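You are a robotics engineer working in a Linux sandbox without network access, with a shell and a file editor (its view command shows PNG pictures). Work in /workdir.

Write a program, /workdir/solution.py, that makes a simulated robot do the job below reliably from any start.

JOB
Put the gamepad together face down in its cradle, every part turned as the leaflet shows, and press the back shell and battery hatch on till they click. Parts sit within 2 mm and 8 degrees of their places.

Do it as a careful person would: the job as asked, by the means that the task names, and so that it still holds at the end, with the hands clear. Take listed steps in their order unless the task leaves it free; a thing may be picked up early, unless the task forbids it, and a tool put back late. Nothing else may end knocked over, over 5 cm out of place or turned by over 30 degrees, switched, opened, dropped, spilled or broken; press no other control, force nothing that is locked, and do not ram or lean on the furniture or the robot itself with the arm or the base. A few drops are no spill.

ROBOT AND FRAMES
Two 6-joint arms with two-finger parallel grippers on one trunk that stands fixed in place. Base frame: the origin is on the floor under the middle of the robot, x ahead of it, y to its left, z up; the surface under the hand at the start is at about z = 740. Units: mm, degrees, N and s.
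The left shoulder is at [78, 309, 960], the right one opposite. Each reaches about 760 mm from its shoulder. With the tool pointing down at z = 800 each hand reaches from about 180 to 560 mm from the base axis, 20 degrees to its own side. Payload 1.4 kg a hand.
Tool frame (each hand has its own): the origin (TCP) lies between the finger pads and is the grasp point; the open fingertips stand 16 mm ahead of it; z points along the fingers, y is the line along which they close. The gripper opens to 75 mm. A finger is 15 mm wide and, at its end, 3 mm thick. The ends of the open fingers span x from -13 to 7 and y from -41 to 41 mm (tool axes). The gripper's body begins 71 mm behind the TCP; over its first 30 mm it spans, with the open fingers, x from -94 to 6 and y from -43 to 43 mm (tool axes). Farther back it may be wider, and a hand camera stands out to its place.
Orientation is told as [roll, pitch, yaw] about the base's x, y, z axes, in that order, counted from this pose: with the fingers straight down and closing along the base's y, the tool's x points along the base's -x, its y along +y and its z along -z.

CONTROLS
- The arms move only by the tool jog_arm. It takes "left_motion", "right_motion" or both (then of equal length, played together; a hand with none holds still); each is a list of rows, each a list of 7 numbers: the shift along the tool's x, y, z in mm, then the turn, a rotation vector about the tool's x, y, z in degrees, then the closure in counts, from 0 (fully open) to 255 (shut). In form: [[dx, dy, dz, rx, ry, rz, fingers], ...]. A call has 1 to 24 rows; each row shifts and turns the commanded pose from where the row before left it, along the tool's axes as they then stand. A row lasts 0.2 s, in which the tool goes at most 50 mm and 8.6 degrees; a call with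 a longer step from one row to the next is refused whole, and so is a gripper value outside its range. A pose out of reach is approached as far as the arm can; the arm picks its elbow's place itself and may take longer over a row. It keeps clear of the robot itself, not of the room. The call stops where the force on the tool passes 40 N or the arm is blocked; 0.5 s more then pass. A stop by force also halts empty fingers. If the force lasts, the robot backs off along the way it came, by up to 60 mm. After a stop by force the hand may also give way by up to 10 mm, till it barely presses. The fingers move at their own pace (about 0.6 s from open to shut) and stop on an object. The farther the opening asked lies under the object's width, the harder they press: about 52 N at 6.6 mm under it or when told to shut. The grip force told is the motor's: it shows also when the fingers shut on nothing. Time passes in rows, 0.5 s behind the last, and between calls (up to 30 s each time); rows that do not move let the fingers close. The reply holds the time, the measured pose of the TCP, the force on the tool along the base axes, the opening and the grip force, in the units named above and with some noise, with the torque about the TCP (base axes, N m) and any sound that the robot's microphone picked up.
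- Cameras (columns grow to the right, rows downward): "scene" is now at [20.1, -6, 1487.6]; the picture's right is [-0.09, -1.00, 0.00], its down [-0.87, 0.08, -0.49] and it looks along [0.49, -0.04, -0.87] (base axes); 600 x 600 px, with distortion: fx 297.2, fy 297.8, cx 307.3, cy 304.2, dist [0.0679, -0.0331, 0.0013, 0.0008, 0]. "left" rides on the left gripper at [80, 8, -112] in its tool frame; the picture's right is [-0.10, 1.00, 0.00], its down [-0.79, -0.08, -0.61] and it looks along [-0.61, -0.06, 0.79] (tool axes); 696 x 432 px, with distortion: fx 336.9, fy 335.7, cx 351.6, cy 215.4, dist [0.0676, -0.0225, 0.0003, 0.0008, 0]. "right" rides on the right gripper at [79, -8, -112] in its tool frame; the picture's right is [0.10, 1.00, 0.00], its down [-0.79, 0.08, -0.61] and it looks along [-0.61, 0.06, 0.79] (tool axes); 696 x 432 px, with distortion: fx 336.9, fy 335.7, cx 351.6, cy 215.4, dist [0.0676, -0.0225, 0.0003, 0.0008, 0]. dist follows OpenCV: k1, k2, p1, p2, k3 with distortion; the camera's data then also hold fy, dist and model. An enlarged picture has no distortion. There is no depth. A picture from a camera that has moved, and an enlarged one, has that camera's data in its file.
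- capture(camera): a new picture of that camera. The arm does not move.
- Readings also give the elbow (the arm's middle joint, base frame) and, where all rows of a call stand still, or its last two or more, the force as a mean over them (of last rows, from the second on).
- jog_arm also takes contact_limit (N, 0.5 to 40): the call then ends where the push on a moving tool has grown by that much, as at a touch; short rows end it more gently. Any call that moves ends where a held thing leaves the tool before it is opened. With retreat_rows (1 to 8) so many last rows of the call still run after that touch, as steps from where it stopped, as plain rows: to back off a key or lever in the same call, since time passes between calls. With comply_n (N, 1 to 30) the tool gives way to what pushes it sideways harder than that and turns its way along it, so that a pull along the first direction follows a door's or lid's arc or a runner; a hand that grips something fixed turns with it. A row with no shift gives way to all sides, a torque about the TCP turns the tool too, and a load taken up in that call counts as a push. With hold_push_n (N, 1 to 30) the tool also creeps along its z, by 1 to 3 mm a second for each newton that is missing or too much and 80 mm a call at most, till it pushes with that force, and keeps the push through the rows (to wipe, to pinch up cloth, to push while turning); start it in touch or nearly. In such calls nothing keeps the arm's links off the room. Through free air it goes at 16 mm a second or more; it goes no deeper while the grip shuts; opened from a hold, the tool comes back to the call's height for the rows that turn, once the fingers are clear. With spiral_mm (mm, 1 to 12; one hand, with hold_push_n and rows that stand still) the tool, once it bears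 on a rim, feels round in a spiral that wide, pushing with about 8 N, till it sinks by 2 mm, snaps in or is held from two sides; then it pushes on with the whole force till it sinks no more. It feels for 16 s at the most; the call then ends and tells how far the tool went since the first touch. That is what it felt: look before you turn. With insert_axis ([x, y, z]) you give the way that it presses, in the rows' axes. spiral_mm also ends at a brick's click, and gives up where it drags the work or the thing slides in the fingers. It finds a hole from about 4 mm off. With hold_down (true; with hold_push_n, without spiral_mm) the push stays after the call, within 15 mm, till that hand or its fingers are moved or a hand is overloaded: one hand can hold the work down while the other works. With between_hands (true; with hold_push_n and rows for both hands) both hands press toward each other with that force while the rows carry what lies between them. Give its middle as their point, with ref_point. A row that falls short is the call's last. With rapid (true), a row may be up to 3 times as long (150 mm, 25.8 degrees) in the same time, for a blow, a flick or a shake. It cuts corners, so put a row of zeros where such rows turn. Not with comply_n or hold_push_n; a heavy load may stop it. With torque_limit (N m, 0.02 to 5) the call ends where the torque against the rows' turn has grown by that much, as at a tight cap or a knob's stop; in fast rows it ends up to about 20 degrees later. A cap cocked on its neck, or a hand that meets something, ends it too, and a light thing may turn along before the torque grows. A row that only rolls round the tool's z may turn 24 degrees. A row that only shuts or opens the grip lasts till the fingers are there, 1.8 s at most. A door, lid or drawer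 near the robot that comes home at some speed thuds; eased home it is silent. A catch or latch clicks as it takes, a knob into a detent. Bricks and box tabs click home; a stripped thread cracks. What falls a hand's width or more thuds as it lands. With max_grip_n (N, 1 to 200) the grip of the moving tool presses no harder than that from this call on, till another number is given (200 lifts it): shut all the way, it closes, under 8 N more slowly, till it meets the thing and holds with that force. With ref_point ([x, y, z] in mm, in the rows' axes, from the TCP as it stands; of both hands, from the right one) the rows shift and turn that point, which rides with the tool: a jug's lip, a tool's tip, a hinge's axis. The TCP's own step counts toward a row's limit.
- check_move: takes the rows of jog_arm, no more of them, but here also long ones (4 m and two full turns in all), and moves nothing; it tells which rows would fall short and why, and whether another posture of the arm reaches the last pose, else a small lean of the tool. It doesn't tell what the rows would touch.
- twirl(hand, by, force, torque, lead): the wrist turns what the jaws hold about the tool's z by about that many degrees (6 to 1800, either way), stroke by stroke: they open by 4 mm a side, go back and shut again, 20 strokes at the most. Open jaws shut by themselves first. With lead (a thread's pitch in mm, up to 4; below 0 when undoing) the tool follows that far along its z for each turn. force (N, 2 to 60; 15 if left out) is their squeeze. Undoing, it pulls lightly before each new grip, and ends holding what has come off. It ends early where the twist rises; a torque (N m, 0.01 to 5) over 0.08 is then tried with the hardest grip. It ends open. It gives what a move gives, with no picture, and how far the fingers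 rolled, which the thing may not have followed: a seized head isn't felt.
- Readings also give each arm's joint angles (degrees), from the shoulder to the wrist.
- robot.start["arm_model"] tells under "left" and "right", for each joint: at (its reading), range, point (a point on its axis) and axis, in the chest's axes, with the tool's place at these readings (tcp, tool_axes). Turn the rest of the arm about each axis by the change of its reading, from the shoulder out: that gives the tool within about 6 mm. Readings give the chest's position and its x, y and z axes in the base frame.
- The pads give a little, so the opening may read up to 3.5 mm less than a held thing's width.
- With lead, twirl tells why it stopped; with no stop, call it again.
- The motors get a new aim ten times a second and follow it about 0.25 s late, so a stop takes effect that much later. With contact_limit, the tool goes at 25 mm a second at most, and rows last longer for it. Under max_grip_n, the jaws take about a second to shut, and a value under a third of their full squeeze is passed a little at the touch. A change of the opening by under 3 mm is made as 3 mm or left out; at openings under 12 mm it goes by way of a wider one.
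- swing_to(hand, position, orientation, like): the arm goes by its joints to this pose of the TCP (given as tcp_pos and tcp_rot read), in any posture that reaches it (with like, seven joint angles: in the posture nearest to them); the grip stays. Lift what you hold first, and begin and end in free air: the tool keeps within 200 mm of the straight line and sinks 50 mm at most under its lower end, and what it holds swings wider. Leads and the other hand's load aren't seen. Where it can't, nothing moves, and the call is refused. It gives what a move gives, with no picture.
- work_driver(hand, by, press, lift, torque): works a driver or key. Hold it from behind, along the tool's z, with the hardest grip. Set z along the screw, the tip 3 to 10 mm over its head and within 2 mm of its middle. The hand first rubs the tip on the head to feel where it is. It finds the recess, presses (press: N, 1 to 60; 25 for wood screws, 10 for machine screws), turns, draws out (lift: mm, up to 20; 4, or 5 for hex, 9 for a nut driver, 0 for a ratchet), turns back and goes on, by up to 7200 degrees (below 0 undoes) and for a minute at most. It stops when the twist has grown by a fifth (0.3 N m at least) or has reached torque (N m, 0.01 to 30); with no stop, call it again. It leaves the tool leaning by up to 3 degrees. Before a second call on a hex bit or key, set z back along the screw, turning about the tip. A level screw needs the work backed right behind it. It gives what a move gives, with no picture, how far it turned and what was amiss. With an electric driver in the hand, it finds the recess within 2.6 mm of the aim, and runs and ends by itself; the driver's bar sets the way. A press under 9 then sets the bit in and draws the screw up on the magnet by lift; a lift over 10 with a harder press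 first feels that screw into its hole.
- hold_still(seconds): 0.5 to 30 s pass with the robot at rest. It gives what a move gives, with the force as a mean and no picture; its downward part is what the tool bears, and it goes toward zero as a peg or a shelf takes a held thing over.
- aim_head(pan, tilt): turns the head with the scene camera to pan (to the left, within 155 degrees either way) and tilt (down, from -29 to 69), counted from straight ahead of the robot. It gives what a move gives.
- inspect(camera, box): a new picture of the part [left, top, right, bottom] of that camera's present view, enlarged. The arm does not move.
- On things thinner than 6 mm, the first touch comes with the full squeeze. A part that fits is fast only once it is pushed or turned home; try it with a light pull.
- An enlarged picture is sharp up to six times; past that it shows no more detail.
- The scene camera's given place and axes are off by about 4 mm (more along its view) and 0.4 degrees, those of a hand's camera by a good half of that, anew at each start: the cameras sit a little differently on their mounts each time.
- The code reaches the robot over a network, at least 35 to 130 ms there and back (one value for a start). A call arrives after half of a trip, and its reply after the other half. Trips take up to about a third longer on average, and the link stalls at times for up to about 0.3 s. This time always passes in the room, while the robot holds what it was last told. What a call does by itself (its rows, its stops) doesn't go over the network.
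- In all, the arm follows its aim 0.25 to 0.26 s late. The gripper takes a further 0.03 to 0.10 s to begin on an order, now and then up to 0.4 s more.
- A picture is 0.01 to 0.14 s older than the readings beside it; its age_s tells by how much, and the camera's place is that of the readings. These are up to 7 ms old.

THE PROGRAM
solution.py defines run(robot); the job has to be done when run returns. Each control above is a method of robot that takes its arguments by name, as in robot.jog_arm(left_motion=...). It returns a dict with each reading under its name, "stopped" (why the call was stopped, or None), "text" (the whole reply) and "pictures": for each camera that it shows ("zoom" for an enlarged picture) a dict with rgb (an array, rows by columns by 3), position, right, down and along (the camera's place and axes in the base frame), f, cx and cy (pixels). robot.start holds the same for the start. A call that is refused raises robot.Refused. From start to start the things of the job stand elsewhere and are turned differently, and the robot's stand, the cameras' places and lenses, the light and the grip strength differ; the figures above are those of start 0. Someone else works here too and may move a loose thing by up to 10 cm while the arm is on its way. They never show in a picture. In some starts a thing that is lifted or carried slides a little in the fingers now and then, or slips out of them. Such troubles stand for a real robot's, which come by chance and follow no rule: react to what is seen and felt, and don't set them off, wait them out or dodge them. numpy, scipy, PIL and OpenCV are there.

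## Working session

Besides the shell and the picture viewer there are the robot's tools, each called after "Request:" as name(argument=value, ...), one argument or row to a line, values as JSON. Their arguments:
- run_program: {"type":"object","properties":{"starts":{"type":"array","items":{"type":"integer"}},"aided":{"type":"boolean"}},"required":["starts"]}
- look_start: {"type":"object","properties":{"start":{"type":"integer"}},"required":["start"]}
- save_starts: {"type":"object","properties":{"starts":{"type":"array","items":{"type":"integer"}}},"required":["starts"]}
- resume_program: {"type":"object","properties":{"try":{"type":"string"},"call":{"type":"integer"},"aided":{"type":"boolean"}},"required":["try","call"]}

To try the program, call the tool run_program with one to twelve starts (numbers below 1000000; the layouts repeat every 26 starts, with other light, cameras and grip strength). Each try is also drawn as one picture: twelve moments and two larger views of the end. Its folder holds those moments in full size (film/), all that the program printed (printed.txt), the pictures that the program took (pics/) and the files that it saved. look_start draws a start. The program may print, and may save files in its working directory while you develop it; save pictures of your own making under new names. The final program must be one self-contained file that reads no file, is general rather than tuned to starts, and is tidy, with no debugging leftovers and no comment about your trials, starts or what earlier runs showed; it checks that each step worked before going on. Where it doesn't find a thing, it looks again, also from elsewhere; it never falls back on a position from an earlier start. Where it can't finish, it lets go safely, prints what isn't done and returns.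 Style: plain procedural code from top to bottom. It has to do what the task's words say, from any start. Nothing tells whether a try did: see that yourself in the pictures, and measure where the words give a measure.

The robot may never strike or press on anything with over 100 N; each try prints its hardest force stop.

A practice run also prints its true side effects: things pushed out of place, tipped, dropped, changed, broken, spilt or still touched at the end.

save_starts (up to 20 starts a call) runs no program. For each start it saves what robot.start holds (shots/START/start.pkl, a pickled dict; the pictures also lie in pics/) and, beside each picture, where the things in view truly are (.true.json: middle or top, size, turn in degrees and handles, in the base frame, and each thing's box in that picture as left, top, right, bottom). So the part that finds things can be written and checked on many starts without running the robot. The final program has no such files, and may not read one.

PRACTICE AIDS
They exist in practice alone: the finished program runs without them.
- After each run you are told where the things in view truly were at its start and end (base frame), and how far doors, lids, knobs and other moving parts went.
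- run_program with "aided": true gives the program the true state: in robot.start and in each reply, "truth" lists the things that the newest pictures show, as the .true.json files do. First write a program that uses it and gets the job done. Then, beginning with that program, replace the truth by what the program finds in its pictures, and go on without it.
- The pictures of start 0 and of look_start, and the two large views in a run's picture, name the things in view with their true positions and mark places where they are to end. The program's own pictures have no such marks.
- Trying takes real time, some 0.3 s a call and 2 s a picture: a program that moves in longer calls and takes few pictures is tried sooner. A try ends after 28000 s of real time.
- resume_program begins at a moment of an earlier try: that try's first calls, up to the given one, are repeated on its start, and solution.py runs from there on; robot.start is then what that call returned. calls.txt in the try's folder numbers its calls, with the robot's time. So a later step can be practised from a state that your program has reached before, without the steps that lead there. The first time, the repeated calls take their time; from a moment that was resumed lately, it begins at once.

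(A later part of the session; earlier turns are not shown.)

```bash
cd /workdir; ls; wc -l src/*; cat dev/build.sh; cat dev/r1.py; cat dev/r9.py; cat dev/hook.py
```

```text
dev
pics
runs
shots
solution.py
src
start0
   71 src/a_geometry.py
  247 src/b_arm.py
  119 src/c_shapes.py
   40 src/d1_hand.py
   41 src/d2_shell.py
  169 src/e_parts.py
  174 src/f_vision.py
  148 src/g_station.py
   97 src/h_map.py
  181 src/i_find.py
  120 src/j_plan.py
   55 src/k_move.py
  291 src/l_handle.py
 1753 total
#!/bin/bash
# usage: build.sh [extra.py]  -> solution.py with development hook ; lib.py for offline use
cd /workdir
(echo "import os; os.environ['OMP_NUM_THREADS']=os.environ['OPENBLAS_NUM_THREADS']='1'"; cat src/*.py $1 dev/hook.py) > solution.py
(cat src/*.py; echo "def note(*a,**k): pass") > dev/lib.py
python3 -c "import ast;ast.parse(open('solution.py').read())"
def run(robot):
    start_arms(robot)
    for hand in SIDE: swing(robot, hand, PARKED[hand])
    note('shell', find_shell(robot), STATION['cradle'])
    for hand in SIDE:
        calibrate(robot, hand)
        swing(robot, hand, PARKED[hand])
    survey(robot, KINDS)
    for name, seat in STEPS[:17]:
        note('STEP', name)
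        try: fit_part(robot, name, seat)
        except Failure as why:
            note('FAILED', why); print('FAILED', name, why)
            for hand in SIDE:
                if ARMS[hand]['held']: return
            PLACED.append(dict(name=name, kind=KINDS[name], pose=seat))
    for hand in SIDE: park(robot, hand)
    note('final', view=snap(robot, 'scene', STATION['cradle'][:3, 3], 90))
def run(robot):
    start_arms(robot); start_cameras(robot)
    for hand in SIDE: swing(robot, hand, PARKED[hand])
    note('shell', find_shell(robot), STATION['cradle'])
    hand = 'right'
    calibrate(robot, hand)
    swing(robot, hand, PARKED[hand])
    survey(robot, ['back shell', 'hatch'])
    for part in list(LOOSE) + [dict(name='pocket', pose=STATION['cradle'] @ at(-43, -63), kind=None)]:
        middle = carry(part['pose'], [BAY, 0, 17]) if part['name'] == 'back shell' else part['pose'][:3, 3]
        bearing = np.degrees(np.arctan2(middle[1] + 300, middle[0] - 60))
        for yaw, pitch, roll in ((0, -5, 0), (45, 5, 0), (85, 25, 0), (40, 30, -20), (0, 40, 0), (-40, 30, 20), (-85, 25, 0), (-45, 5, 0), (0, 15, 0)):
            for ease in np.linspace(0, 1, 11):
                T = viewpoint(middle, bearing + yaw * (1 - ease), pitch + (25 - pitch) * ease, 185, 15)
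                pivot = at(*middle, bearing + yaw * (1 - ease)); T = pivot @ frame(spin(0, roll)) @ inv(pivot) @ T
                if leeway(joints_for(hand, T)) > 6 and clearance(hand, T, widened(obstacle_map(), 10))[0] < -8: break
            else: continue
            travel(robot, hand, T)
            items = [(part['kind']['model'], part['pose'])] if part['kind'] else [(SHELL, STATION['cradle'])]
            note(part['name'], view=snap(robot, hand, middle, 36 if part['kind'] else 25), items=items)
            if part['name'] == 'back shell': note('whole', view=snap(robot, hand, carry(part['pose'], level(OUTLINE, 5)), 5), items=items)
# ---- development hook
import pickle, time, traceback
np.set_printoptions(precision=2, suppress=True, linewidth=220)
LOGF = open('notes.txt', 'w'); VIEWS = []; T0 = time.time(); NOTES = []; CALLS = [0]
def plain(view):
    v = {k: view[k] for k in ('camera', 'pose', 'f', 'size', 'centre', 'q', 'lash', 'opening', 'n', 'tool', 'call') if k in view}
    return v
def fmt(v):
    if isinstance(v, np.ndarray) and v.shape == (4, 4): return fmt(np.r_[v[:3, 3], rotvec(v[:3, :3])])
    if isinstance(v, np.ndarray): return '[' + ' '.join(f'{x:.2f}'.rstrip('0').rstrip('.') for x in v.ravel()) + ']'
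    if isinstance(v, (float, np.floating)): return f'{v:.2f}'
    return str(v)
def note(*words, view=None, items=(), **kw):
    names = {id(m): n for n, m in MODEL_NAMES().items()}
    if view is not None and 'n' in view: NOTES.append((view['n'], words, [(names.get(id(m)), T) for m, T in items]))
    print(f"c{CALLS[0]}", *map(fmt, words), *([f"#{view['n']}"] if view is not None and 'n' in view else []), *[f'{k}={fmt(v)}' for k, v in kw.items()], flush=True, file=LOGF)
def MODEL_NAMES():
    out = {'shell': SHELL, 'holes': SHELL_HOLES}
    for n, k in globals().get('KINDS', {}).items(): out[n] = k['model']
    return out
_snap = snap
def snap(robot, camera, *a, **kw):
    view = _snap(robot, camera, *a, **kw); view['n'] = len(VIEWS); view['call'] = CALLS[0]
    if camera in SIDE: view['tool'] = tool_pose(camera)
    VIEWS.append(plain(view)); return view
MOVES = []
_command = command
def command(robot, hand, aims, **kw):
    q0, a0 = ARMS[hand]['q'].copy(), inverse(hand, ARMS[hand]['aim'])
    ok = _command(robot, hand, aims, **kw); r = ARMS[hand]['reply']
    MOVES.append(dict(call=CALLS[0], hand=hand, q0=q0, a0=a0, aims=np.array(aims), q=ARMS[hand]['q'].copy(), motors=ARMS[hand]['motors'].copy(), force=r[hand + '_force'], moment=r[hand + '_moment'], joints=r[hand + '_joint angles'], t=r['t'], aim=ARMS[hand]['aim'].copy(), pose=read_pose(r, hand), opening=r[hand + '_grip_width'], tag=TAG[0]))
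    return ok
TAG = ['']
class Counted:
    def __init__(self, robot): self._r = robot; self.start = robot.start; self.Refused = robot.Refused; self.truth = []; self.log = []
    def __getattr__(self, name):
        def call(**kw):
            r = getattr(self._r, name)(**kw); CALLS[0] += 1
            if 'truth' in r: self.truth.append((CALLS[0], r['truth']))
            if r.get('stopped') or 'out of reach' in r.get('text', ''): note('STOPPED', r['stopped'], [l for l in r['text'].split('\n') if not l.startswith(('left_', 'right_', 'chest', 'head', 't:')) and 'allow a turn' not in l])
            elif name != 'inspect':
                extra = [l for l in r['text'].split('\n') if not l.startswith(('left_', 'right_', 'chest', 'head', 't:')) and 'allow a turn' not in l]
                if extra: note('TEXT', extra)
            return r
        return call
def checkpoint(name):
    strip = lambda p: p and {k: v for k, v in p.items() if k != 'kind'}
    pickle.dump(dict(call=CALLS[0], arms={h: dict(a, reply=None, held=strip(a['held'])) for h, a in ARMS.items()}, loose=[strip(p) for p in LOOSE], placed=[strip(p) for p in PLACED],
                     mistaken=MISTAKEN, station={k: v for k, v in STATION.items() if k not in ('floor', 'fixed')}), open(f'ck_{name}.pkl', 'wb'))
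def restore():
    import base64
    if 'RESUME' not in globals(): return False
    d = pickle.loads(base64.b64decode(RESUME)); full = lambda p: p and dict(p, kind=KINDS[p['name']])
    for h, a in d['arms'].items(): ARMS[h] = dict(a, held=full(a['held']))
    STATION.update(d['station']); map_station(); LOOSE[:] = map(full, d['loose']); PLACED[:] = map(full, d['placed']); MISTAKEN[:] = d['mistaken']; CALLS[0] = d['call']
    for p, (n, seat) in zip(PLACED, STEPS): p['pose'] = seat
    return True
_run = run
def run(robot):
    robot = Counted(robot)
    try: _run(robot)
    except Exception: traceback.print_exc(file=__import__('sys').stdout)
    finally:
        print('real', round(time.time() - T0), 'cpu', round(time.process_time()))
        pickle.dump(dict(moves=MOVES, views=VIEWS, notes=NOTES, truth=robot.truth, arms={h: {k: v for k, v in a.items() if k not in ('reply', 'held')} for h, a in ARMS.items()},
                         station={k: v for k, v in STATION.items() if k not in ('floor', 'fixed')}), open('log.pkl', 'wb'))
```

```bash
cd /workdir; cat src/a_geometry.py src/b_arm.py
```

```text
"""Assemble the gamepad in its cradle, in the leaflet's order.

Parts are found by fitting shape models to the edges in camera pictures. Each arm is first
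calibrated on the front shell. Every part is then picked up, measured in the fingers against the
shell, lowered into its place and checked there. Units are mm and degrees; poses are 4x4 matrices.
"""
import functools
import itertools

import cv2
import numpy as np
from scipy.optimize import least_squares
from scipy.spatial import ConvexHull, cKDTree
from scipy.spatial.transform import Rotation


# ---------------------------------------------------------------- geometry

def spin(axis, angle):
    """Rotation (or an array of them) about axis 0, 1 or 2."""
    c, s = np.cos(np.radians(angle)), np.sin(np.radians(angle))
    i, j = (axis + 1) % 3, (axis + 2) % 3
    R = np.zeros(np.shape(angle) + (3, 3))
    R[..., axis, axis], R[..., i, i], R[..., j, j], R[..., i, j], R[..., j, i] = 1, c, c, -s, s
    return R


def frame(R, p=(0, 0, 0)):
    T = np.zeros(np.shape(R)[:-2] + (4, 4))
    T[..., :3, :3], T[..., :3, 3], T[..., 3, 3] = R, p, 1
    return T


def at(x=0, y=0, z=0, yaw=0):
    return frame(spin(2, yaw), (x, y, z))


def inv(T):
    return np.linalg.inv(T)


def carry(T, points):
    return np.asarray(points, float) @ T[:3, :3].T + T[:3, 3]


def norm(v):
    return np.linalg.norm(v, axis=-1)


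def rotation(vector):
    return Rotation.from_rotvec(vector, degrees=True).as_matrix()


def rotvec(R):
    return Rotation.from_matrix(R).as_rotvec(degrees=True)


def shifted(T, change):
    """T moved by change[:3] and turned about its own origin by change[3:], both in world axes."""
    return frame(rotation(change[3:]) @ T[:3, :3], T[:3, 3] + change[:3])


def offset(T, origin):
    """The change that `shifted` needs to make T from origin."""
    return np.r_[T[:3, 3] - origin[:3, 3], rotvec(T[:3, :3] @ origin[:3, :3].T)]


def raised(T, height):
    return at(z=height) @ T


# ---------------------------------------------------------------- arms

SIDE = {'left': 1, 'right': -1}
DOWN = np.diag([-1., 1, -1])
LOWEST = np.array([-148, -88, 16, -88, 2, -118.])
HIGHEST = np.array([148, 118, 175, 88, 178, 118.])
UPPER_ARM, FOREARM, WRIST_DROP, WRIST_TO_TCP = 264, (245, 0, 60), (0, 0, -74), (-44, 0, -166.3)
ARMS = {}


class Failure(Exception):
    """A step that did not work."""


def chain(hand, q):
    """Tool pose at joint angles q, with a point on each joint's axis and that axis."""
    base = spin(2, q[0])
    first = np.array([60, 300. * SIDE[hand], 960])
    shoulder = first + base @ [20, 0, 0]
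    elbow = shoulder + base @ spin(1, q[1]) @ [0, 0, UPPER_ARM]
    fourth = elbow + base @ spin(1, q[1] + q[2] - 90) @ FOREARM
    link = base @ spin(1, q[1] + q[2] + q[3] - 180)
    wrist = fourth + link @ WRIST_DROP
    R = link @ spin(0, 90 - q[4]) @ spin(2, -q[5])
    points = np.array([first, shoulder, elbow, fourth, wrist, wrist])
    axes = np.array([[0, 0, 1], base[:, 1], base[:, 1], base[:, 1], -link[:, 0], -R[:, 2]])
    return frame(R @ DOWN, wrist + R @ WRIST_TO_TCP), points, axes


def forward(hand, q):
    return chain(hand, q)[0]


def inverse(hand, T):
    """Joint angles for a tool pose (or an array of them); NaN where the arm is too short."""
    R = T[..., :3, :3] @ DOWN
    wrist = T[..., :3, 3] - R @ WRIST_TO_TCP - [60, 300 * SIDE[hand], 960]
    pan = np.degrees(np.arctan2(wrist[..., 1], wrist[..., 0]))
    R = spin(2, -pan) @ R
    lean = np.degrees(np.arctan2(R[..., 0, 2], R[..., 2, 2]))
    R = spin(1, -lean) @ R
    roll = np.degrees(np.arctan2(-R[..., 1, 2], R[..., 2, 2]))
    twist = np.degrees(np.arctan2(R[..., 0, 1], R[..., 0, 0]))
    drop = spin(1, lean) @ WRIST_DROP
    out, up = norm(wrist[..., :2]) - 20 - drop[..., 0], wrist[..., 2] - drop[..., 2]
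    fore = norm(FOREARM)
    cosine = (out ** 2 + up ** 2 - UPPER_ARM ** 2 - fore ** 2) / (2 * UPPER_ARM * fore)
    bend = np.arccos(np.where(abs(cosine) < 1, cosine, np.nan))
    shoulder = np.degrees(np.arctan2(out, up) - np.arctan2(fore * np.sin(bend), UPPER_ARM + fore * np.cos(bend)))
    elbow = np.degrees(bend + np.arctan2(FOREARM[2], FOREARM[0]))
    return np.stack([pan, shoulder, elbow, lean + 180 - shoulder - elbow, 90 - roll, twist], -1)


def leeway(q):
    """Degrees left to the nearest joint limit; negative out of reach."""
    return np.nan_to_num(np.minimum(q - LOWEST, HIGHEST - q).min(-1), nan=-99)


def jacobian(hand, q, point):
    """Shift of a point that rides on the tool, and turn of the tool, per degree of each joint."""
    _, points, axes = chain(hand, q)
    return np.vstack([np.radians(np.cross(axes, point - points)).T, axes.T])


def load(hand, q):
    """Rough torque of the arm's own weight on each joint, N m."""
    T, points, axes = chain(hand, q)
    centres = np.vstack([points[0], (points[1:4] + points[2:5]) / 2, points[4], carry(T, [-40, 0, -100])])
    masses = np.triu(np.tile([0, 1.47, 0.98, 0.47, 0.4, 0.7], (6, 1)))
    moment = masses @ centres - masses.sum(1)[:, None] * points
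    return (axes * np.cross(moment, [0, 0, -9.81e-3])).sum(1)


def tool(point, yaw, pitch):
    """Tool pose with the fingers down, turned by yaw and leaning forward by pitch."""
    return frame(spin(2, yaw) @ spin(1, -pitch) @ DOWN, point)


def read_pose(reply, hand):
    R = Rotation.from_euler('xyz', reply[hand + '_tcp_rot'], degrees=True).as_matrix()
    return frame(R @ DOWN, reply[hand + '_tcp_pos'])


def told_camera(picture):
    u, _, vt = np.linalg.svd(np.c_[picture['right'], picture['down'], picture['along']])
    return frame(u @ vt, picture['position'])


# The motors' readings differ from the true pose. The correction holds: each joint's offset and its
# give under load, a shift of the arm's base, and the error of the camera's mount.
OFFSET, GIVE, BASE, MOUNT = slice(0, 6), slice(6, 12), slice(12, 15), slice(15, 21)
CORRECTION_SPREAD = np.r_[np.full(6, 2.5), 0.01, 0.03, 0.03, 0.3, 0.3, 0.1, 6, 6, 2, 2.5, 2.5, 2.5, 0.25, 0.25, 0.25]
BACKLASH = np.array([0.2, 0, 0, 0, 0.08, 0.08])
SHOULDER = np.eye(6)[1]


def start_arms(robot):
    for hand in SIDE:
        T = read_pose(robot.start, hand)
        ARMS[hand] = dict(aim=T, q=inverse(hand, T), motors=inverse(hand, T), trim=np.tile(-0.4 * SHOULDER, (2, 1)),
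                          closure=0, opening=robot.start[hand + '_grip_width'], held=None, correction=np.zeros(21),
                          mount=inv(T) @ told_camera(robot.start['pictures'][hand]))


def track(hand, T):
    """Take over a reading of the motors. The joints trail them by their backlash."""
    arm, motors = ARMS[hand], inverse(hand, T)
    if not np.isnan(motors).any():
        arm.update(motors=motors, q=np.clip(arm['q'], motors - BACKLASH, motors + BACKLASH))


def corrected(hand, q, correction):
    return at(*correction[BASE]) @ forward(hand, q + correction[OFFSET] + correction[GIVE] * load(hand, q))


def tool_pose(hand):
    return corrected(hand, ARMS[hand]['q'], ARMS[hand]['correction'])


def mount(hand):
    return shifted(ARMS[hand]['mount'], ARMS[hand]['correction'][MOUNT])


def joints_for(hand, T):
    """Joint angles that bring the tool truly to T (or to an array of poses), but for the load."""
    correction = ARMS[hand]['correction']
    return inverse(hand, at(*-correction[BASE]) @ T) - correction[OFFSET]


def exact_joints(hand, T):
    q = joints_for(hand, T)
    if leeway(q) < 0:
        raise Failure('a pose is out of reach')
    return q - ARMS[hand]['correction'][GIVE] * load(hand, q)


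def command(robot, hand, aims, **options):
    """Send joint commands as rows, rounded as the robot rounds them. Tells whether all of them ran."""
    arm = ARMS[hand]
    for first in range(0, len(aims), 24):
        rows = []
        for q in aims[first:first + 24]:
            step = inv(arm['aim']) @ forward(hand, np.clip(q, LOWEST, HIGHEST))
            shift, turn = step[:3, 3].round(1), rotvec(step[:3, :3]).round(2)
            arm['aim'] = arm['aim'] @ frame(rotation(turn), shift)
            rows.append([*shift.tolist(), *turn.tolist(), arm['closure']])
        reply = arm['reply'] = robot.jog_arm(**{hand + '_motion': rows}, **options)
        track(hand, read_pose(reply, hand))
        arm['opening'] = reply[hand + '_grip_width']
        if reply['stopped'] or 'out of reach' in reply['text']:
            arm['aim'] = read_pose(reply, hand)
            return False
    return True


def in_rows(hand, aims):
    """Fill in commands so that no step is longer than a row may be."""
    rows = []
    for last, q in zip(aims, aims[1:]):
        change = offset(forward(hand, q), forward(hand, last))
        count = int(max(norm(change[:3]) / 47, norm(change[3:]) / 8.1)) + 1
        rows += list(np.linspace(last, q, count + 1)[1:])
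    return rows


def lead(hand, q, way):
    """How far each joint's command must be ahead of it to move it that way (+1 or -1)."""
    friction = np.array([0.3, 0.42, 0.6, 0.4, 0.62, 0.5]) + [0, 0.09, 0, 0.15, 0, 0] * abs(load(hand, q))
    return way * (friction + BACKLASH) + np.where(way > 0, *ARMS[hand]['trim'])


def follow(robot, hand, path, learn=False):
    """Go through a list of joint angles and end gently. A joint that moves is led by its friction; one
    that does not is commanded to the middle of its friction, so that it stays put."""
    arm = ARMS[hand]
    reached = turned = arm['q']
    aims, aim, way = [inverse(hand, arm['aim'])], arm['motors'] + arm['trim'].mean(0), np.zeros(6)
    for q in path:
        step = q - reached
        moved = (abs(step) > 0.05) | (way * step > 0)
        turned = np.where(moved & (way * step < 0), reached, turned)
        way, reached = np.where(moved, np.sign(step), way), np.where(moved, q, reached)
        ahead = np.maximum(way * (q + lead(hand, q, way)), way * aims[-1] + 0.7 * abs(step))
        aim = np.where(moved, way * ahead, aim)
        aims.append(aim)
    aims[-1:] = [aims[-2] + (aim - aims[-2]) * share for share in (0.5, 0.85, 1, 1)]
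    arm['q'] = turned
    if not command(robot, hand, in_rows(hand, aims)):
        raise Failure('the arm was stopped')
    if learn:
        miss = np.clip(path[-1] - arm['q'], -0.5, 0.5) * (way * (arm['q'] - turned) > 0.6)
        arm['trim'] += 0.15 * miss * [way > 0, way < 0]


def glide(robot, hand, goals, pace, learn=False):
    """Move the tool in straight lines through poses, `pace` mm a row."""
    path, T = [], tool_pose(hand)
    for goal in goals:
        change = offset(goal, T)
        count = int(max(norm(change[:3]) / pace, norm(change[3:]) / 5)) + 1
        path += [exact_joints(hand, shifted(T, change * k / count)) for k in range(1, count + 1)]
        T = goal
    follow(robot, hand, path, learn)


def fine_step(hand, goal, local, weights):
    """The joint steps that take a point on the tool to its place at a goal close by. They use the
    shoulder and as few other joints as will do, since each joint that starts to slip adds scatter."""
    arm, T = ARMS[hand], tool_pose(hand)
    point, correction = carry(T, local), arm['correction']
    J = jacobian(hand, arm['q'] + correction[OFFSET], point - correction[BASE]) * weights[:, None]
    wish = np.r_[carry(goal, local) - point, offset(goal, T)[3:]] * weights
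    scatter = 0.03 + (J ** 2).sum(0) * np.array([0.15, 0, 0.11, 0.08, 0.08, 0.1]) ** 2
    options = []
    for used in itertools.product((0, 1), (1,), *[(0, 1)] * 4):
        K = J * used
        steps = np.linalg.solve(K.T @ K + 0.01 * np.eye(6), K.T @ wish)
        options.append((((wish - K @ steps) ** 2).sum() + scatter @ used + 0.01 * steps @ steps, steps))
    note('  step', wish / weights, left=np.sqrt(options[0][0]), steps=min(options, key=lambda option: option[0])[1])
    return min(options, key=lambda option: option[0])[1]


def line_up(robot, hand, goal, local, weights, tries=5):
    """Nudge the arm till its shoulder alone can finish a small move. Gives the shoulder's step for that."""
    steps = fine_step(hand, goal, local, weights)
    while tries and abs(steps * (1 - SHOULDER)).max() > 0.05:
        follow(robot, hand, [ARMS[hand]['q'] + steps * (1 - SHOULDER)])
        steps, tries = fine_step(hand, goal, local, weights), tries - 1
    return steps[1]


def dip(robot, hand, angle):
    """Move by the shoulder alone, which keeps the tool on an exact arc."""
    follow(robot, hand, list(ARMS[hand]['q'] + np.linspace(0, angle * SHOULDER, int(abs(angle) / 0.25) + 2)[1:]))


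def on_arc(hand, T, height):
    """The pose that is so much higher than T on the shoulder's arc."""
    angle = np.degrees(height / norm(T[:2, 3] - [80, 300 * SIDE[hand]]))
    return corrected(hand, exact_joints(hand, T) - angle * SHOULDER, ARMS[hand]['correction'])


def set_fingers(robot, hand, opening, rows=1, **options):
    ARMS[hand]['closure'] = int(np.clip(round(255 * (1 - opening / 75)), 0, 255))
    command(robot, hand, [inverse(hand, ARMS[hand]['aim'])] * rows, **options)
```

```bash
cd /workdir; cat src/c_shapes.py src/d1_hand.py src/d2_shell.py src/e_parts.py
```

```text
# ---------------------------------------------------------------- shape models

def level(outline, z):
    return np.c_[outline, np.full(len(outline), float(z))]


def circle(x, y, radius, count=32):
    angles = np.arange(count) * 2 * np.pi / count
    return np.c_[x + radius * np.cos(angles), y + radius * np.sin(angles)]


def rectangle(x, y, length, width, radius=0):
    arc = np.linspace(0, np.pi / 2, 5 if radius else 1)
    corners = [np.c_[x + i * (length / 2 - radius) + radius * np.cos(arc + k * np.pi / 2),
                     y + j * (width / 2 - radius) + radius * np.sin(arc + k * np.pi / 2)]
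               for k, (i, j) in enumerate(((1, 1), (-1, 1), (-1, -1), (1, -1)))]
    return np.vstack(corners)


def cross(x, y, reach, half):
    arm = np.array([(half, -half), (reach, -half), (reach, half)])
    return np.vstack([arm @ spin(2, 90 * k)[:2, :2].T for k in range(4)]) + [x, y]


def inset(outline, distance):
    along = np.roll(outline, -1, 0) - outline
    normal = along[:, ::-1] * [-1, 1] / norm(along)[:, None]
    mitre = normal + np.roll(normal, 1, 0)
    return outline + distance * mitre / (mitre * normal).sum(1)[:, None]


def solid(points, colour=None, drawn=True):
    """A convex piece. An edge is: its ends, its two faces' normals, whether it is a crease (0.5 for
    a bevel, which looks like one from afar), and how deep it lies in a hole."""
    points = np.asarray(points, float)
    hull, edges = ConvexHull(points), []
    for i, (corners, neighbours) in enumerate(zip(hull.simplices, hull.neighbors)):
        for k, j in enumerate(neighbours):
            a, b = hull.equations[i, :3], hull.equations[j, :3]
            if drawn and i < j and a @ b < 0.99999:
                ends = points[[corners[k - 1], corners[k - 2]]]
                near = hull.equations[(hull.equations[:, :3] @ ends.T + hull.equations[:, 3:]).min(1) > -0.65, :3]
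                across = near[abs(near @ (ends[1] - ends[0])) < 0.05 * norm(ends[1] - ends[0])]
                edges.append(np.r_[ends.ravel(), a, b, max(a @ b < 0.6, 0.5 * ((across @ across.T).min() < 0.3)), 0])
    unique = np.unique(hull.equations.round(3), axis=0, return_index=True)[1]
    return dict(points=points[hull.vertices], planes=hull.equations[unique], edges=np.reshape(edges, (-1, 14)),
                faces=points[hull.simplices], normals=hull.equations[:, :3], colour=colour)


def prism(outline, bottom, top, colour=None, drawn=True):
    return solid(np.vstack([level(outline, bottom), level(outline, top)]), colour, drawn)


def lathe(x, y, profile, count=32):
    return np.vstack([level(circle(x, y, radius, count), z) for radius, z in profile])


def block(centre, size, radius=0):
    """The corners of a box, with its edges rounded by radius."""
    steps = np.radians([0, 30, 60, 90] if radius > 1 else [0, 45, 90] if radius else [0])
    arc = [(np.cos(a) * np.cos(b), np.sin(a) * np.cos(b), np.sin(b)) for a in steps for b in steps]
    signs = np.array(list(itertools.product((1, -1), repeat=3)))
    return ((np.array(size) / 2 - radius + radius * np.array(arc)) * signs[:, None]).reshape(-1, 3) + centre


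def loft(rings):
    """The edges of a body that is given by its outlines from the bottom to the top."""
    rings = np.array(rings)
    ahead = np.roll(rings, -1, 1)
    normals = np.cross(ahead[:-1] - rings[:-1], rings[1:] - rings[:-1])
    up = np.tile([0., 0, 1], (1, rings.shape[1], 1))
    normals = np.vstack([-up, normals / norm(normals)[..., None], up])
    level_edges = np.dstack([rings, ahead, normals[:-1], normals[1:]])
    rising_edges = np.dstack([rings[:-1], rings[1:], normals[1:-1], np.roll(normals[1:-1], 1, 1)])
    edges = np.vstack([level_edges, rising_edges]).reshape(-1, 12)
    return np.c_[edges, (edges[:, 6:9] * edges[:, 9:]).sum(1) < 0.6, np.zeros(len(edges))]


def line(points, normal=(0, 0, 1), closed=True, sunk=0):
    """Edges drawn on a face."""
    edges = np.c_[points, np.roll(points, -1, 0), np.tile(np.r_[normal, normal, 1, sunk], (len(points), 1))]
    return edges if closed else edges[:-1]


def ring(x, y, radius, z, up=1):
    return line(level(circle(x, y, radius, 16), z), (0, 0, up))


def surface(piece, spacing):
    """Points spread over a convex piece, with their normals."""
    points, normals = [], []
    for (a, b, c), normal in zip(piece['faces'], piece['normals']):
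        count = int(1.5 * max(norm(a - b), norm(b - c), norm(c - a)) / spacing) + 1
        i, j = np.triu_indices(count + 1)
        points.append(a + np.outer(i, b - a) / count + np.outer(j - i, c - a) / count)
        normals.append(np.tile(normal, (len(i), 1)))
    points, normals = np.vstack([piece['points']] + points), np.vstack([0 * piece['points']] + normals)
    kept = np.unique(np.c_[points / spacing, 0.7 * normals[:, 2]].round(), axis=0, return_index=True)[1]
    return points[kept], normals[kept]


def shape(solids, lines=(), holes=()):
    points = np.vstack([s['points'] for s in solids])
    return dict(solids=solids, points=points, edges=np.vstack([s['edges'] for s in solids] + list(lines)),
                holes=[np.float32(hole) for hole in holes], planes=np.vstack([s['planes'] for s in solids]),
                first=np.cumsum([0] + [len(s['planes']) for s in solids[:-1]]), radius=norm(points).max())


def hidden(model, points, eye, shrink=0.12):
    """Which points the model hides from the eye."""
    planes = np.float32(model['planes'])
    a = np.float32(points) @ planes[:, :3].T + planes[:, 3] + np.float32(shrink)
    b = planes[:, :3] @ np.float32(eye) + planes[:, 3] + np.float32(shrink)
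    crossing = a / (a - b + np.float32(1e-9))
    enters = np.maximum.reduceat(np.where(a > 0, np.where(b > 0, 2, crossing), 0), model['first'], axis=1)
    leaves = np.minimum.reduceat(np.where((a <= 0) & (b > 0), crossing, 1), model['first'], axis=1)
    return (enters < leaves).any(1)


def finger(side):
    """A finger's pieces in the tool's frame, with its inner face at y = 0."""
    tip = [(7, 0, 15.55), (7, 2.17, 16), (7, 2.98, 14.94), (-4.1, 0, 15.55), (-4.1, 2.17, 16), (-5.1, 2.98, 14.94)]
    knee = [(7, 0, -11.9), (7, 7.71, -11.9), (-28.35, 0, -11.9), (-28.35, 4, -11.9)]
    root = [(7, 0, -45.3), (7, 21.5, -45.3), (-70, 0, -45.3), (-70, 6, -45.3)]
    heel = [(7, 0, -66), (7, 30, -66), (-94, 0, -66), (-94, 8, -66)]
    return [np.array(piece) * [1, side, 1] for piece in (tip + knee, knee + root, root + heel)]


@functools.lru_cache(maxsize=500)
def gripper(opening):
    fingers = [solid(piece + [0, side * opening / 2, 0]) for side in (1, -1) for piece in finger(side)]
    model = shape(fingers + [prism(rectangle(-44, 0, 102, 90), -130, -64)])
    heights = model['edges'][:, [2, 5]]
    upright = (np.ptp(heights, axis=1) > 0.1) & (heights.min(1) > -46)
    model['edges'] = model['edges'][upright | (heights.min(1) > 14)]
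    model['edges'][:, 12] = 0
    return model


def hand_points():
    """Points on the hand for clearance checks: close together on the fingertips, farther apart on the
    rest. The fourth column tells which way a point goes as the fingers open."""
    tips, rest = [], []
    for side in (1, -1):
        pieces = [solid(piece) for piece in finger(side)]
        fine, coarse = surface(pieces[0], 2.2)[0], np.vstack([surface(piece, 11)[0] for piece in pieces])
        tips.append(np.insert(fine[fine[:, 2] > -6], 3, side, axis=1))
        rest.append(np.insert(coarse[coarse[:, 2] < -10], 3, side, axis=1))
    camera = carry(frame(spin(1, -37.6), (87, 0, -121)), block((0, 0, 0), (24, 40, 24)))
    for piece, spacing in ((block((-44, 0, -80), (102, 90, 30)), 25), (block((-44, 0, -150), (60, 60, 110)), 40),
                           (block((40, 0, -120), (80, 24, 10)), 16), (camera, 14)):
        rest.append(np.insert(surface(solid(piece), spacing)[0], 3, 0, axis=1))
    return np.float32(np.vstack(tips)), np.float32(np.vstack(rest))


TIP_POINTS, BODY_POINTS = hand_points()
PINCH, SIGHT = np.array([2, 0, 12.5]), np.array([-0.53, 0, 0.848])


# The front shell's frame: x toward the shoulder buttons, y to the left, z up from its inner face.
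HALF_OUTLINE = np.array([
    (32.1, 26), (32, 45), (31.9, 56), (29.8, 64), (27.4, 67.9), (23.4, 72.6), (18.4, 75.5), (10.7, 78.1), (2, 79.8),
    (-12, 81.3), (-24, 82.4), (-33, 82.9), (-42, 82.7), (-54, 81.5), (-60.6, 79.5), (-67.1, 75.3), (-69.8, 71.3),
    (-71.4, 64.5), (-71.1, 60), (-68.3, 53.4), (-64.5, 49.5), (-57, 45.5), (-50, 42.2), (-41, 38.2), (-37, 35),
    (-34.1, 29.9), (-33.1, 22.5)])
OUTLINE = np.vstack([HALF_OUTLINE, HALF_OUTLINE[::-1] * [1, -1]])
BUTTON_HOLES = [(13, 46), (0, 59), (0, 33), (-13, 46)]
PINS = [(15, 61, 1.6, 12), (-15, 31, 1.6, 12), (10, 16, 1.6, 12), (27.5, 41, 1.6, 10), (-24.5, 30, 2, 18.4)]


def front_shell(walls=True):
    holes = [circle(x, y, 5.45) for x, y in BUTTON_HOLES + [(9, 0)]]
    holes += [rectangle(-6, 11, 5.5, 12.55), rectangle(-6, -11, 5.5, 12.55), cross(0, -46, 13.26, 4.58)]
    lines = [line(level(hole, 0)) for hole in holes] + [line(level(hole, -3), sunk=3) for hole in holes]
    lines += [line(level(circle(x, y, radius), 0)) for x, y in BUTTON_HOLES for radius in (6.77, 7.54)]
    solids, lip, inner = [], inset(OUTLINE, 2.43), inset(OUTLINE, 3.95)
    for i in range(len(OUTLINE)):
        k = [i, (i + 1) % len(OUTLINE)]
        if OUTLINE[k, 0].min() > 31 and OUTLINE[k, 1].prod() > 0:
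            continue
        solids += [prism(np.vstack([OUTLINE[k], inner[k]]), -3, 9, drawn=False),
                   prism(np.vstack([lip[k], inner[k]]), 8, 11.45, drawn=False)]
        if walls:
            rims = ((OUTLINE, 9), (lip, 9), (lip, 11.45), (inner, 11.45), (inner, 0))
            lines += [line(level(rim[k], z), closed=False) for rim, z in rims]
    for side in (1, -1):
        for x, y, radius, height in PINS:
            profile = [(radius, -0.5), (radius, height - 2), (0.6, height)]
            solids.append(solid(lathe(x, side * y, profile, 12), drawn=walls))
        a, b = rectangle(-43, side * 63, 18.7, 18.7), rectangle(-43, side * 63, 21.6, 21.6)
        solids += [prism(np.vstack([a[[i, i - 1]], b[[i, i - 1]]]), -0.5, 4, drawn=False) for i in range(4)]
        lines += [line(level(rim, z)) for rim, z in ((a, 0), (b, 0), (b, 4))]
    model = shape(solids, lines, holes)
    model['edges'] = model['edges'][model['edges'][:, [2, 5]].max(1) != -0.5]
    return model


SHELL, SHELL_HOLES = front_shell(), front_shell(walls=False)


# ---------------------------------------------------------------- the parts

# Each part's frame has the front shell's axes when the part is in its place.
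COLOURS = dict(mat=(70, 110, 95), yellow=(200, 173, 38), green=(52, 110, 55), red=(156, 50, 45), purple=(90, 62, 123),
               white=(195, 197, 180), grey=(118, 123, 121), black=(52, 55, 53), pink=(180, 134, 144),
               blue=(130, 168, 190), slate=(52, 55, 57), board=(30, 73, 48), navy=(36, 46, 70), gold=(110, 88, 30),
               ochre=(160, 133, 32), label=(86, 88, 84))
BAY, BACK_TOP = -2, 12.4


def button(colour):
    return shape([solid(lathe(0, 0, [(3.47, -7.05), (5.2, -5), (5.2, 1)]), colour),
                  solid(lathe(0, 0, [(6.6, 0), (6.6, 6.45), (6.05, 7)]), colour)])


def menu_button():
    return shape([solid(block((0, 0, -1.55), (4.9, 11.9, 9.1), 1.28), 'grey'),
                  solid(block((0, 0, 3.4), (8.95, 14.97, 6.8), 0.7), 'grey')])


def direction_pad(disc_drawn=True):
    arms = [solid(block((0, 0, -2), size, 1.29), 'black') for size in ((25.8, 8.65, 10), (8.65, 25.8, 10))]
    return shape(arms + [solid(lathe(0, 0, [(15.47, 0), (15.47, 6.4), (14.85, 7)]), 'black', disc_drawn)])


def shoulder_button():
    return shape([prism(rectangle(-2, 0, 8.04, 26, 0.87), -6.48, 6.48, 'black'),
                  solid(block((3.9, 0, 0), (3.8, 25.7, 12.7), 1.6), 'black')],
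                 [ring(-3, 0, 2.04, 6.48), ring(-3, 0, 2.04, -6.48, -1)])


def contact_pad(outline, colour, holes, dots, radius):
    return shape([prism(outline, -2.5, 2.5, colour)], [ring(x, y, radius, 2.5) for x, y in dots] +
                 [ring(x, y, 2.11, 2.5 * up, up) for x, y in holes for up in (1, -1)])


def motor():
    weight, disc = block((-13, 0, 2), (6.07, 12.4, 6.07), 3.03), lathe(0, 0, [(5.55, 8), (5.55, 9.66)], 16)
    return shape([solid(block((0, 0, 0), (18.04, 18.04, 15.95), 2.93), 'black'), solid(weight, 'gold'),
                  solid(disc @ spin(1, 90).T), prism(rectangle(0, 0, 12.04, 12.04), 7, 8, 'label')])


def circuit_board():
    board = prism(rectangle(0, 0, 50, 128, 3.3), -1.6, 0, 'board')
    board['edges'] = board['edges'][board['edges'][:, [2, 5]].min(1) == 0]
    tops = ((-21.95, 0, 6, 23.8, 3.7, 'white'), (20.85, 0, 7, 17.7, 3.2, None), (0, 0, 13.9, 13.9, 1.55, 'black'),
            (3, -35, 13.95, 18, 1.9, None))
    return shape([board] + [prism(rectangle(*top[:4]), -0.5, *top[4:]) for top in tops],
                 [ring(-20.5, y, 2.38, 0) for y in (30, -30)])


def wall(length, thickness, bottom, eaves, ridge):
    """The corners of a gabled wall that runs along y."""
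    profile = [(side * x, z) for side in (1, -1) for x, z in ((thickness / 2, bottom), (thickness / 2, eaves), (0.1, ridge))]
    return np.array([(x, end * length / 2, z) for x, z in profile for end in (1, -1)])


def back_shell():
    rings = [level(inset(OUTLINE, step), z) for step, z in ((0.15, 0), (0.15, 9.2), (1, 11.2), (2.3, BACK_TOP))]
    x, y = OUTLINE.T
    solids = [solid(np.vstack([r[some] for r in rings]), 'slate', drawn=False)
              for some in (x > -33.5, (y > 37) & (x < 5), (y < -37) & (x < 5))]
    solids.append(solid(carry(at(BAY), wall(51.2, 2.7, BACK_TOP, 19, 19.6))))
    lines = [loft(rings)]
    for side in (1, -1):
        solids += [solid(carry(at(BAY + side * 17.6), wall(53, 2.1, BACK_TOP, 19.4, 20.5))),
                   solid(carry(at(BAY, side * 26.6, 0, 90), wall(37.3, 2.1, BACK_TOP, 19.4, 20.5)))]
        lines += [line(level(cross(BAY + side * 8.9, -side * 18.35, 3.62, 0.97), BACK_TOP + 0.15)),
                  line(level(rectangle(BAY + side * 8.9, side * 18.35, 1.94, 7.24), BACK_TOP + 0.15))]
    return shape(solids, lines)


def cell():
    profiles = (([(6.3, -24.46), (7.08, -23.7), (7.08, 9.44)], 'navy'), ([(2.7, 23), (2.7, 25.25)], None),
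                ([(7.08, 9.44), (7.08, 23.7), (6.3, 24.46)], 'ochre'))
    return shape([solid(lathe(0, 0, profile) @ spin(0, -90).T, colour) for profile, colour in profiles])


def hatch():
    body = np.vstack([level(rectangle(0, 0, 41.9 - bevel, 59.9 - bevel), z) for bevel, z in ((0, -8.4), (0, 7.95), (0.9, 8.4))])
    return shape([solid(body, 'slate')], [line(level(rectangle(0, y, 20, 1.36), 8.6)) for y in (-6, -2, 2, 6)])


def turns(axis, count):
    return spin(axis, np.arange(count) * 360 / count)


def grip(centre, axes, width, slack=2.5, cost=0):
    """Ways to pinch a part: where, along which axis, how wide it is there, how much higher the pinch
    may lie, and how unwelcome it is."""
    return [np.r_[centre, axis, width, slack, cost] for axis in axes]


def kind(model, colour, grips, symmetries, rests, entry, drop, lever, force=12):
    """entry: height over its place at which the part meets its guides; drop: from how high it may be
    let go; lever: distance of the guides from its middle; rests: the axes on which it can stand."""
    grips = np.array(grips)
    closing = grips[:, 3:6]
    across = np.cross(closing, [0.36, 0.48, 0.8])
    across = np.where(abs(closing[:, 2:]) < 0.5, np.cross(closing, [0, 0, 1]), across)
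    across /= norm(across)[:, None]
    R = np.stack([across, closing, np.cross(across, closing)], -1)[:, None] @ turns(1, 72)
    standing = dict(zip(('+z', '-z', '+y', '-y', '+x', '-x'), [*spin(0, [0, 180, 90, -90]), *spin(1, [-90, 90])]))
    lies = {}
    for lie in np.vstack([turns(2, 24) @ standing[up] for up in rests.split()]):
        lies.setdefault(min(tuple(same.round(2).ravel()) for same in lie @ symmetries), lie)
    spacing = max(2, model['radius'] / 9)
    skin = [(*surface(piece, spacing), piece['colour']) for piece in model['solids']]
    grasps = frame(R, grips[:, None, :3] - R @ PINCH).reshape(-1, 4, 4)
    weights = np.array([10, 10, 10, 1])
    tree = cKDTree((grasps * weights).reshape(-1, 16))
    twins = np.array([tree.query((S @ grasps * weights).reshape(-1, 16))[1] for S in frame(symmetries)])
    width, slack, cost = np.repeat(grips[:, 6:], 72, axis=0).T
    return dict(model=model, colour=colour, grasps=grasps, twins=twins, width=width, slack=slack, cost=cost,
                symmetries=frame(symmetries), lies=np.array(list(lies.values())), entry=entry, drop=drop, lever=lever,
                force=force, skin=np.vstack([s[0] for s in skin]), normals=np.vstack([s[1] for s in skin]),
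                tints=np.vstack([np.tile(COLOURS.get(s[2], (0, 0, 0)), (len(s[0]), 1)) for s in skin]))


def catalogue():
    x, y, z = ([axis, -axis] for axis in np.eye(3))
    round_, one, all_ways = turns(2, 24)[:, 0], turns(2, 1), '+z -z +y -y +x -x'
    corners, dots = list(itertools.product((15, -15), repeat=2)), [(13, 0), (-13, 0), (0, 13), (0, -13)]
    large = contact_pad(rectangle(0, 0, 40, 40, 7), 'pink', corners, dots, 3.2)
    small = contact_pad(rectangle(0, 0, 29, 42, 4), 'blue', [(8.5, 16), (8.5, -16)],
                        [(7.5, 0), (-7.5, 11), (-7.5, -11)], 2.8)
    board_grips = sum((grip((0, k, 0.3), x, 50, 1, abs(k) / 20) for k in (0, 20, -20)), [])
    kinds = {
        'back shell': kind(back_shell(), 'slate', grip((BAY, 0, 17), x, 37.3, 1.5) + grip((BAY, 0, 17), y, 55.3, 1.5),
                           one, '+z', 3, 0, 70, 30),
        'circuit board': kind(circuit_board(), 'board', board_grips + grip((-22, 0, 3), y, 23.8, 2, 1.5),
                              one, '+z', 6.5, 2, 35, 20),
        'hatch': kind(hatch(), 'slate', grip((0, 0, 3), x, 41.9, 3) + grip((0, 0, 3), y, 59.9, 3),
                      turns(2, 2), '+z', 8, 0, 30, 20),
        'large pad': kind(large, 'pink', grip((0, 0, 0), x + y, 40, 2), turns(2, 4), '+z -z', 5, 1.5, 21, 8),
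        'small pad': kind(small, 'blue', grip((0, 0, 0), x, 29, 2) + grip((0, 0, 0), y, 42, 2),
                          one, '+z -z', 5, 1.5, 18, 8),
        'cell': kind(cell(), 'navy', grip((0, 0, 0), turns(1, 24)[:, 0], 14.2, 1.5) + grip((0, 0.4, 0), y, 49.7, 3, 0.5),
                     turns(1, 24), '+z +y', 7.5, 4, 20),
        'direction pad': kind(direction_pad(), 'black', grip((0, 0, 3.5), round_, 31), turns(2, 4), '+z -z', 7.1, 3, 13),
        'shoulder button': kind(shoulder_button(), 'black', grip((0, 0, 0), x, 11.8, 5) + grip((-1, 0, 0), y, 26, 5),
                                turns(0, 2), all_ways, 10, 4, 10),
        'motor': kind(motor(), 'black', grip((0, 0, 1), y, 18, 4) + grip((0, 0, 0), z, 16, 4) +
                      grip((-3.2, 0, 2), x, 25.7, 2, 3), one, '+z -z +y -y -x', 4, 1.5, 9),
        'menu button': kind(menu_button(), 'grey', grip((0, 0, 3.4), x, 9) + grip((0, 0, 3.4), y, 15),
                            turns(2, 2), all_ways, 6.1, 2.5, 6)}
    for colour in ('yellow', 'green', 'red', 'purple', 'white'):
        kinds[colour + ' button'] = kind(button(colour), colour, grip((0, 0, 3.5), round_, 13.2), turns(2, 24),
                                         '+z -z +y', 7, 3, 0)
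    # The direction pad's cross shows under its disc only in a slanting view.
    pad = kinds['direction pad']
    pad['cost'] = pad['cost'] + 20 * np.maximum(abs(pad['grasps'][:, 2, :3] @ SIGHT) - 0.62, 0)
    return kinds


KINDS, CROSS = catalogue(), direction_pad(disc_drawn=False)

# The leaflet's steps: each part and its place.
STEPS = [('yellow button', at(13, 46)), ('green button', at(0, 59)), ('red button', at(0, 33)),
         ('purple button', at(-13, 46)), ('menu button', at(-6, 11)), ('menu button', at(-6, -11)),
         ('white button', at(9, 0)), ('direction pad', at(0, -46)),
         ('shoulder button', at(30.5, 41, 6.5)), ('shoulder button', at(30.5, -41, 6.5)),
         ('large pad', at(0, 46, 9.5)), ('large pad', at(0, -46, 9.5)), ('small pad', at(1.5, 0, 9.5)),
         ('motor', at(-43, 63, 8)), ('motor', at(-43, -63, 8)), ('circuit board', at(-4, 0, 13.6)),
         ('back shell', at(0, 0, 9)),
         ('cell', at(BAY + 8.9, 0.4, 9 + BACK_TOP + 7.1, 180)), ('cell', at(BAY - 8.9, -0.4, 9 + BACK_TOP + 7.1)),
         ('hatch', at(BAY, 0, 9 + BACK_TOP + 8.4))]
```

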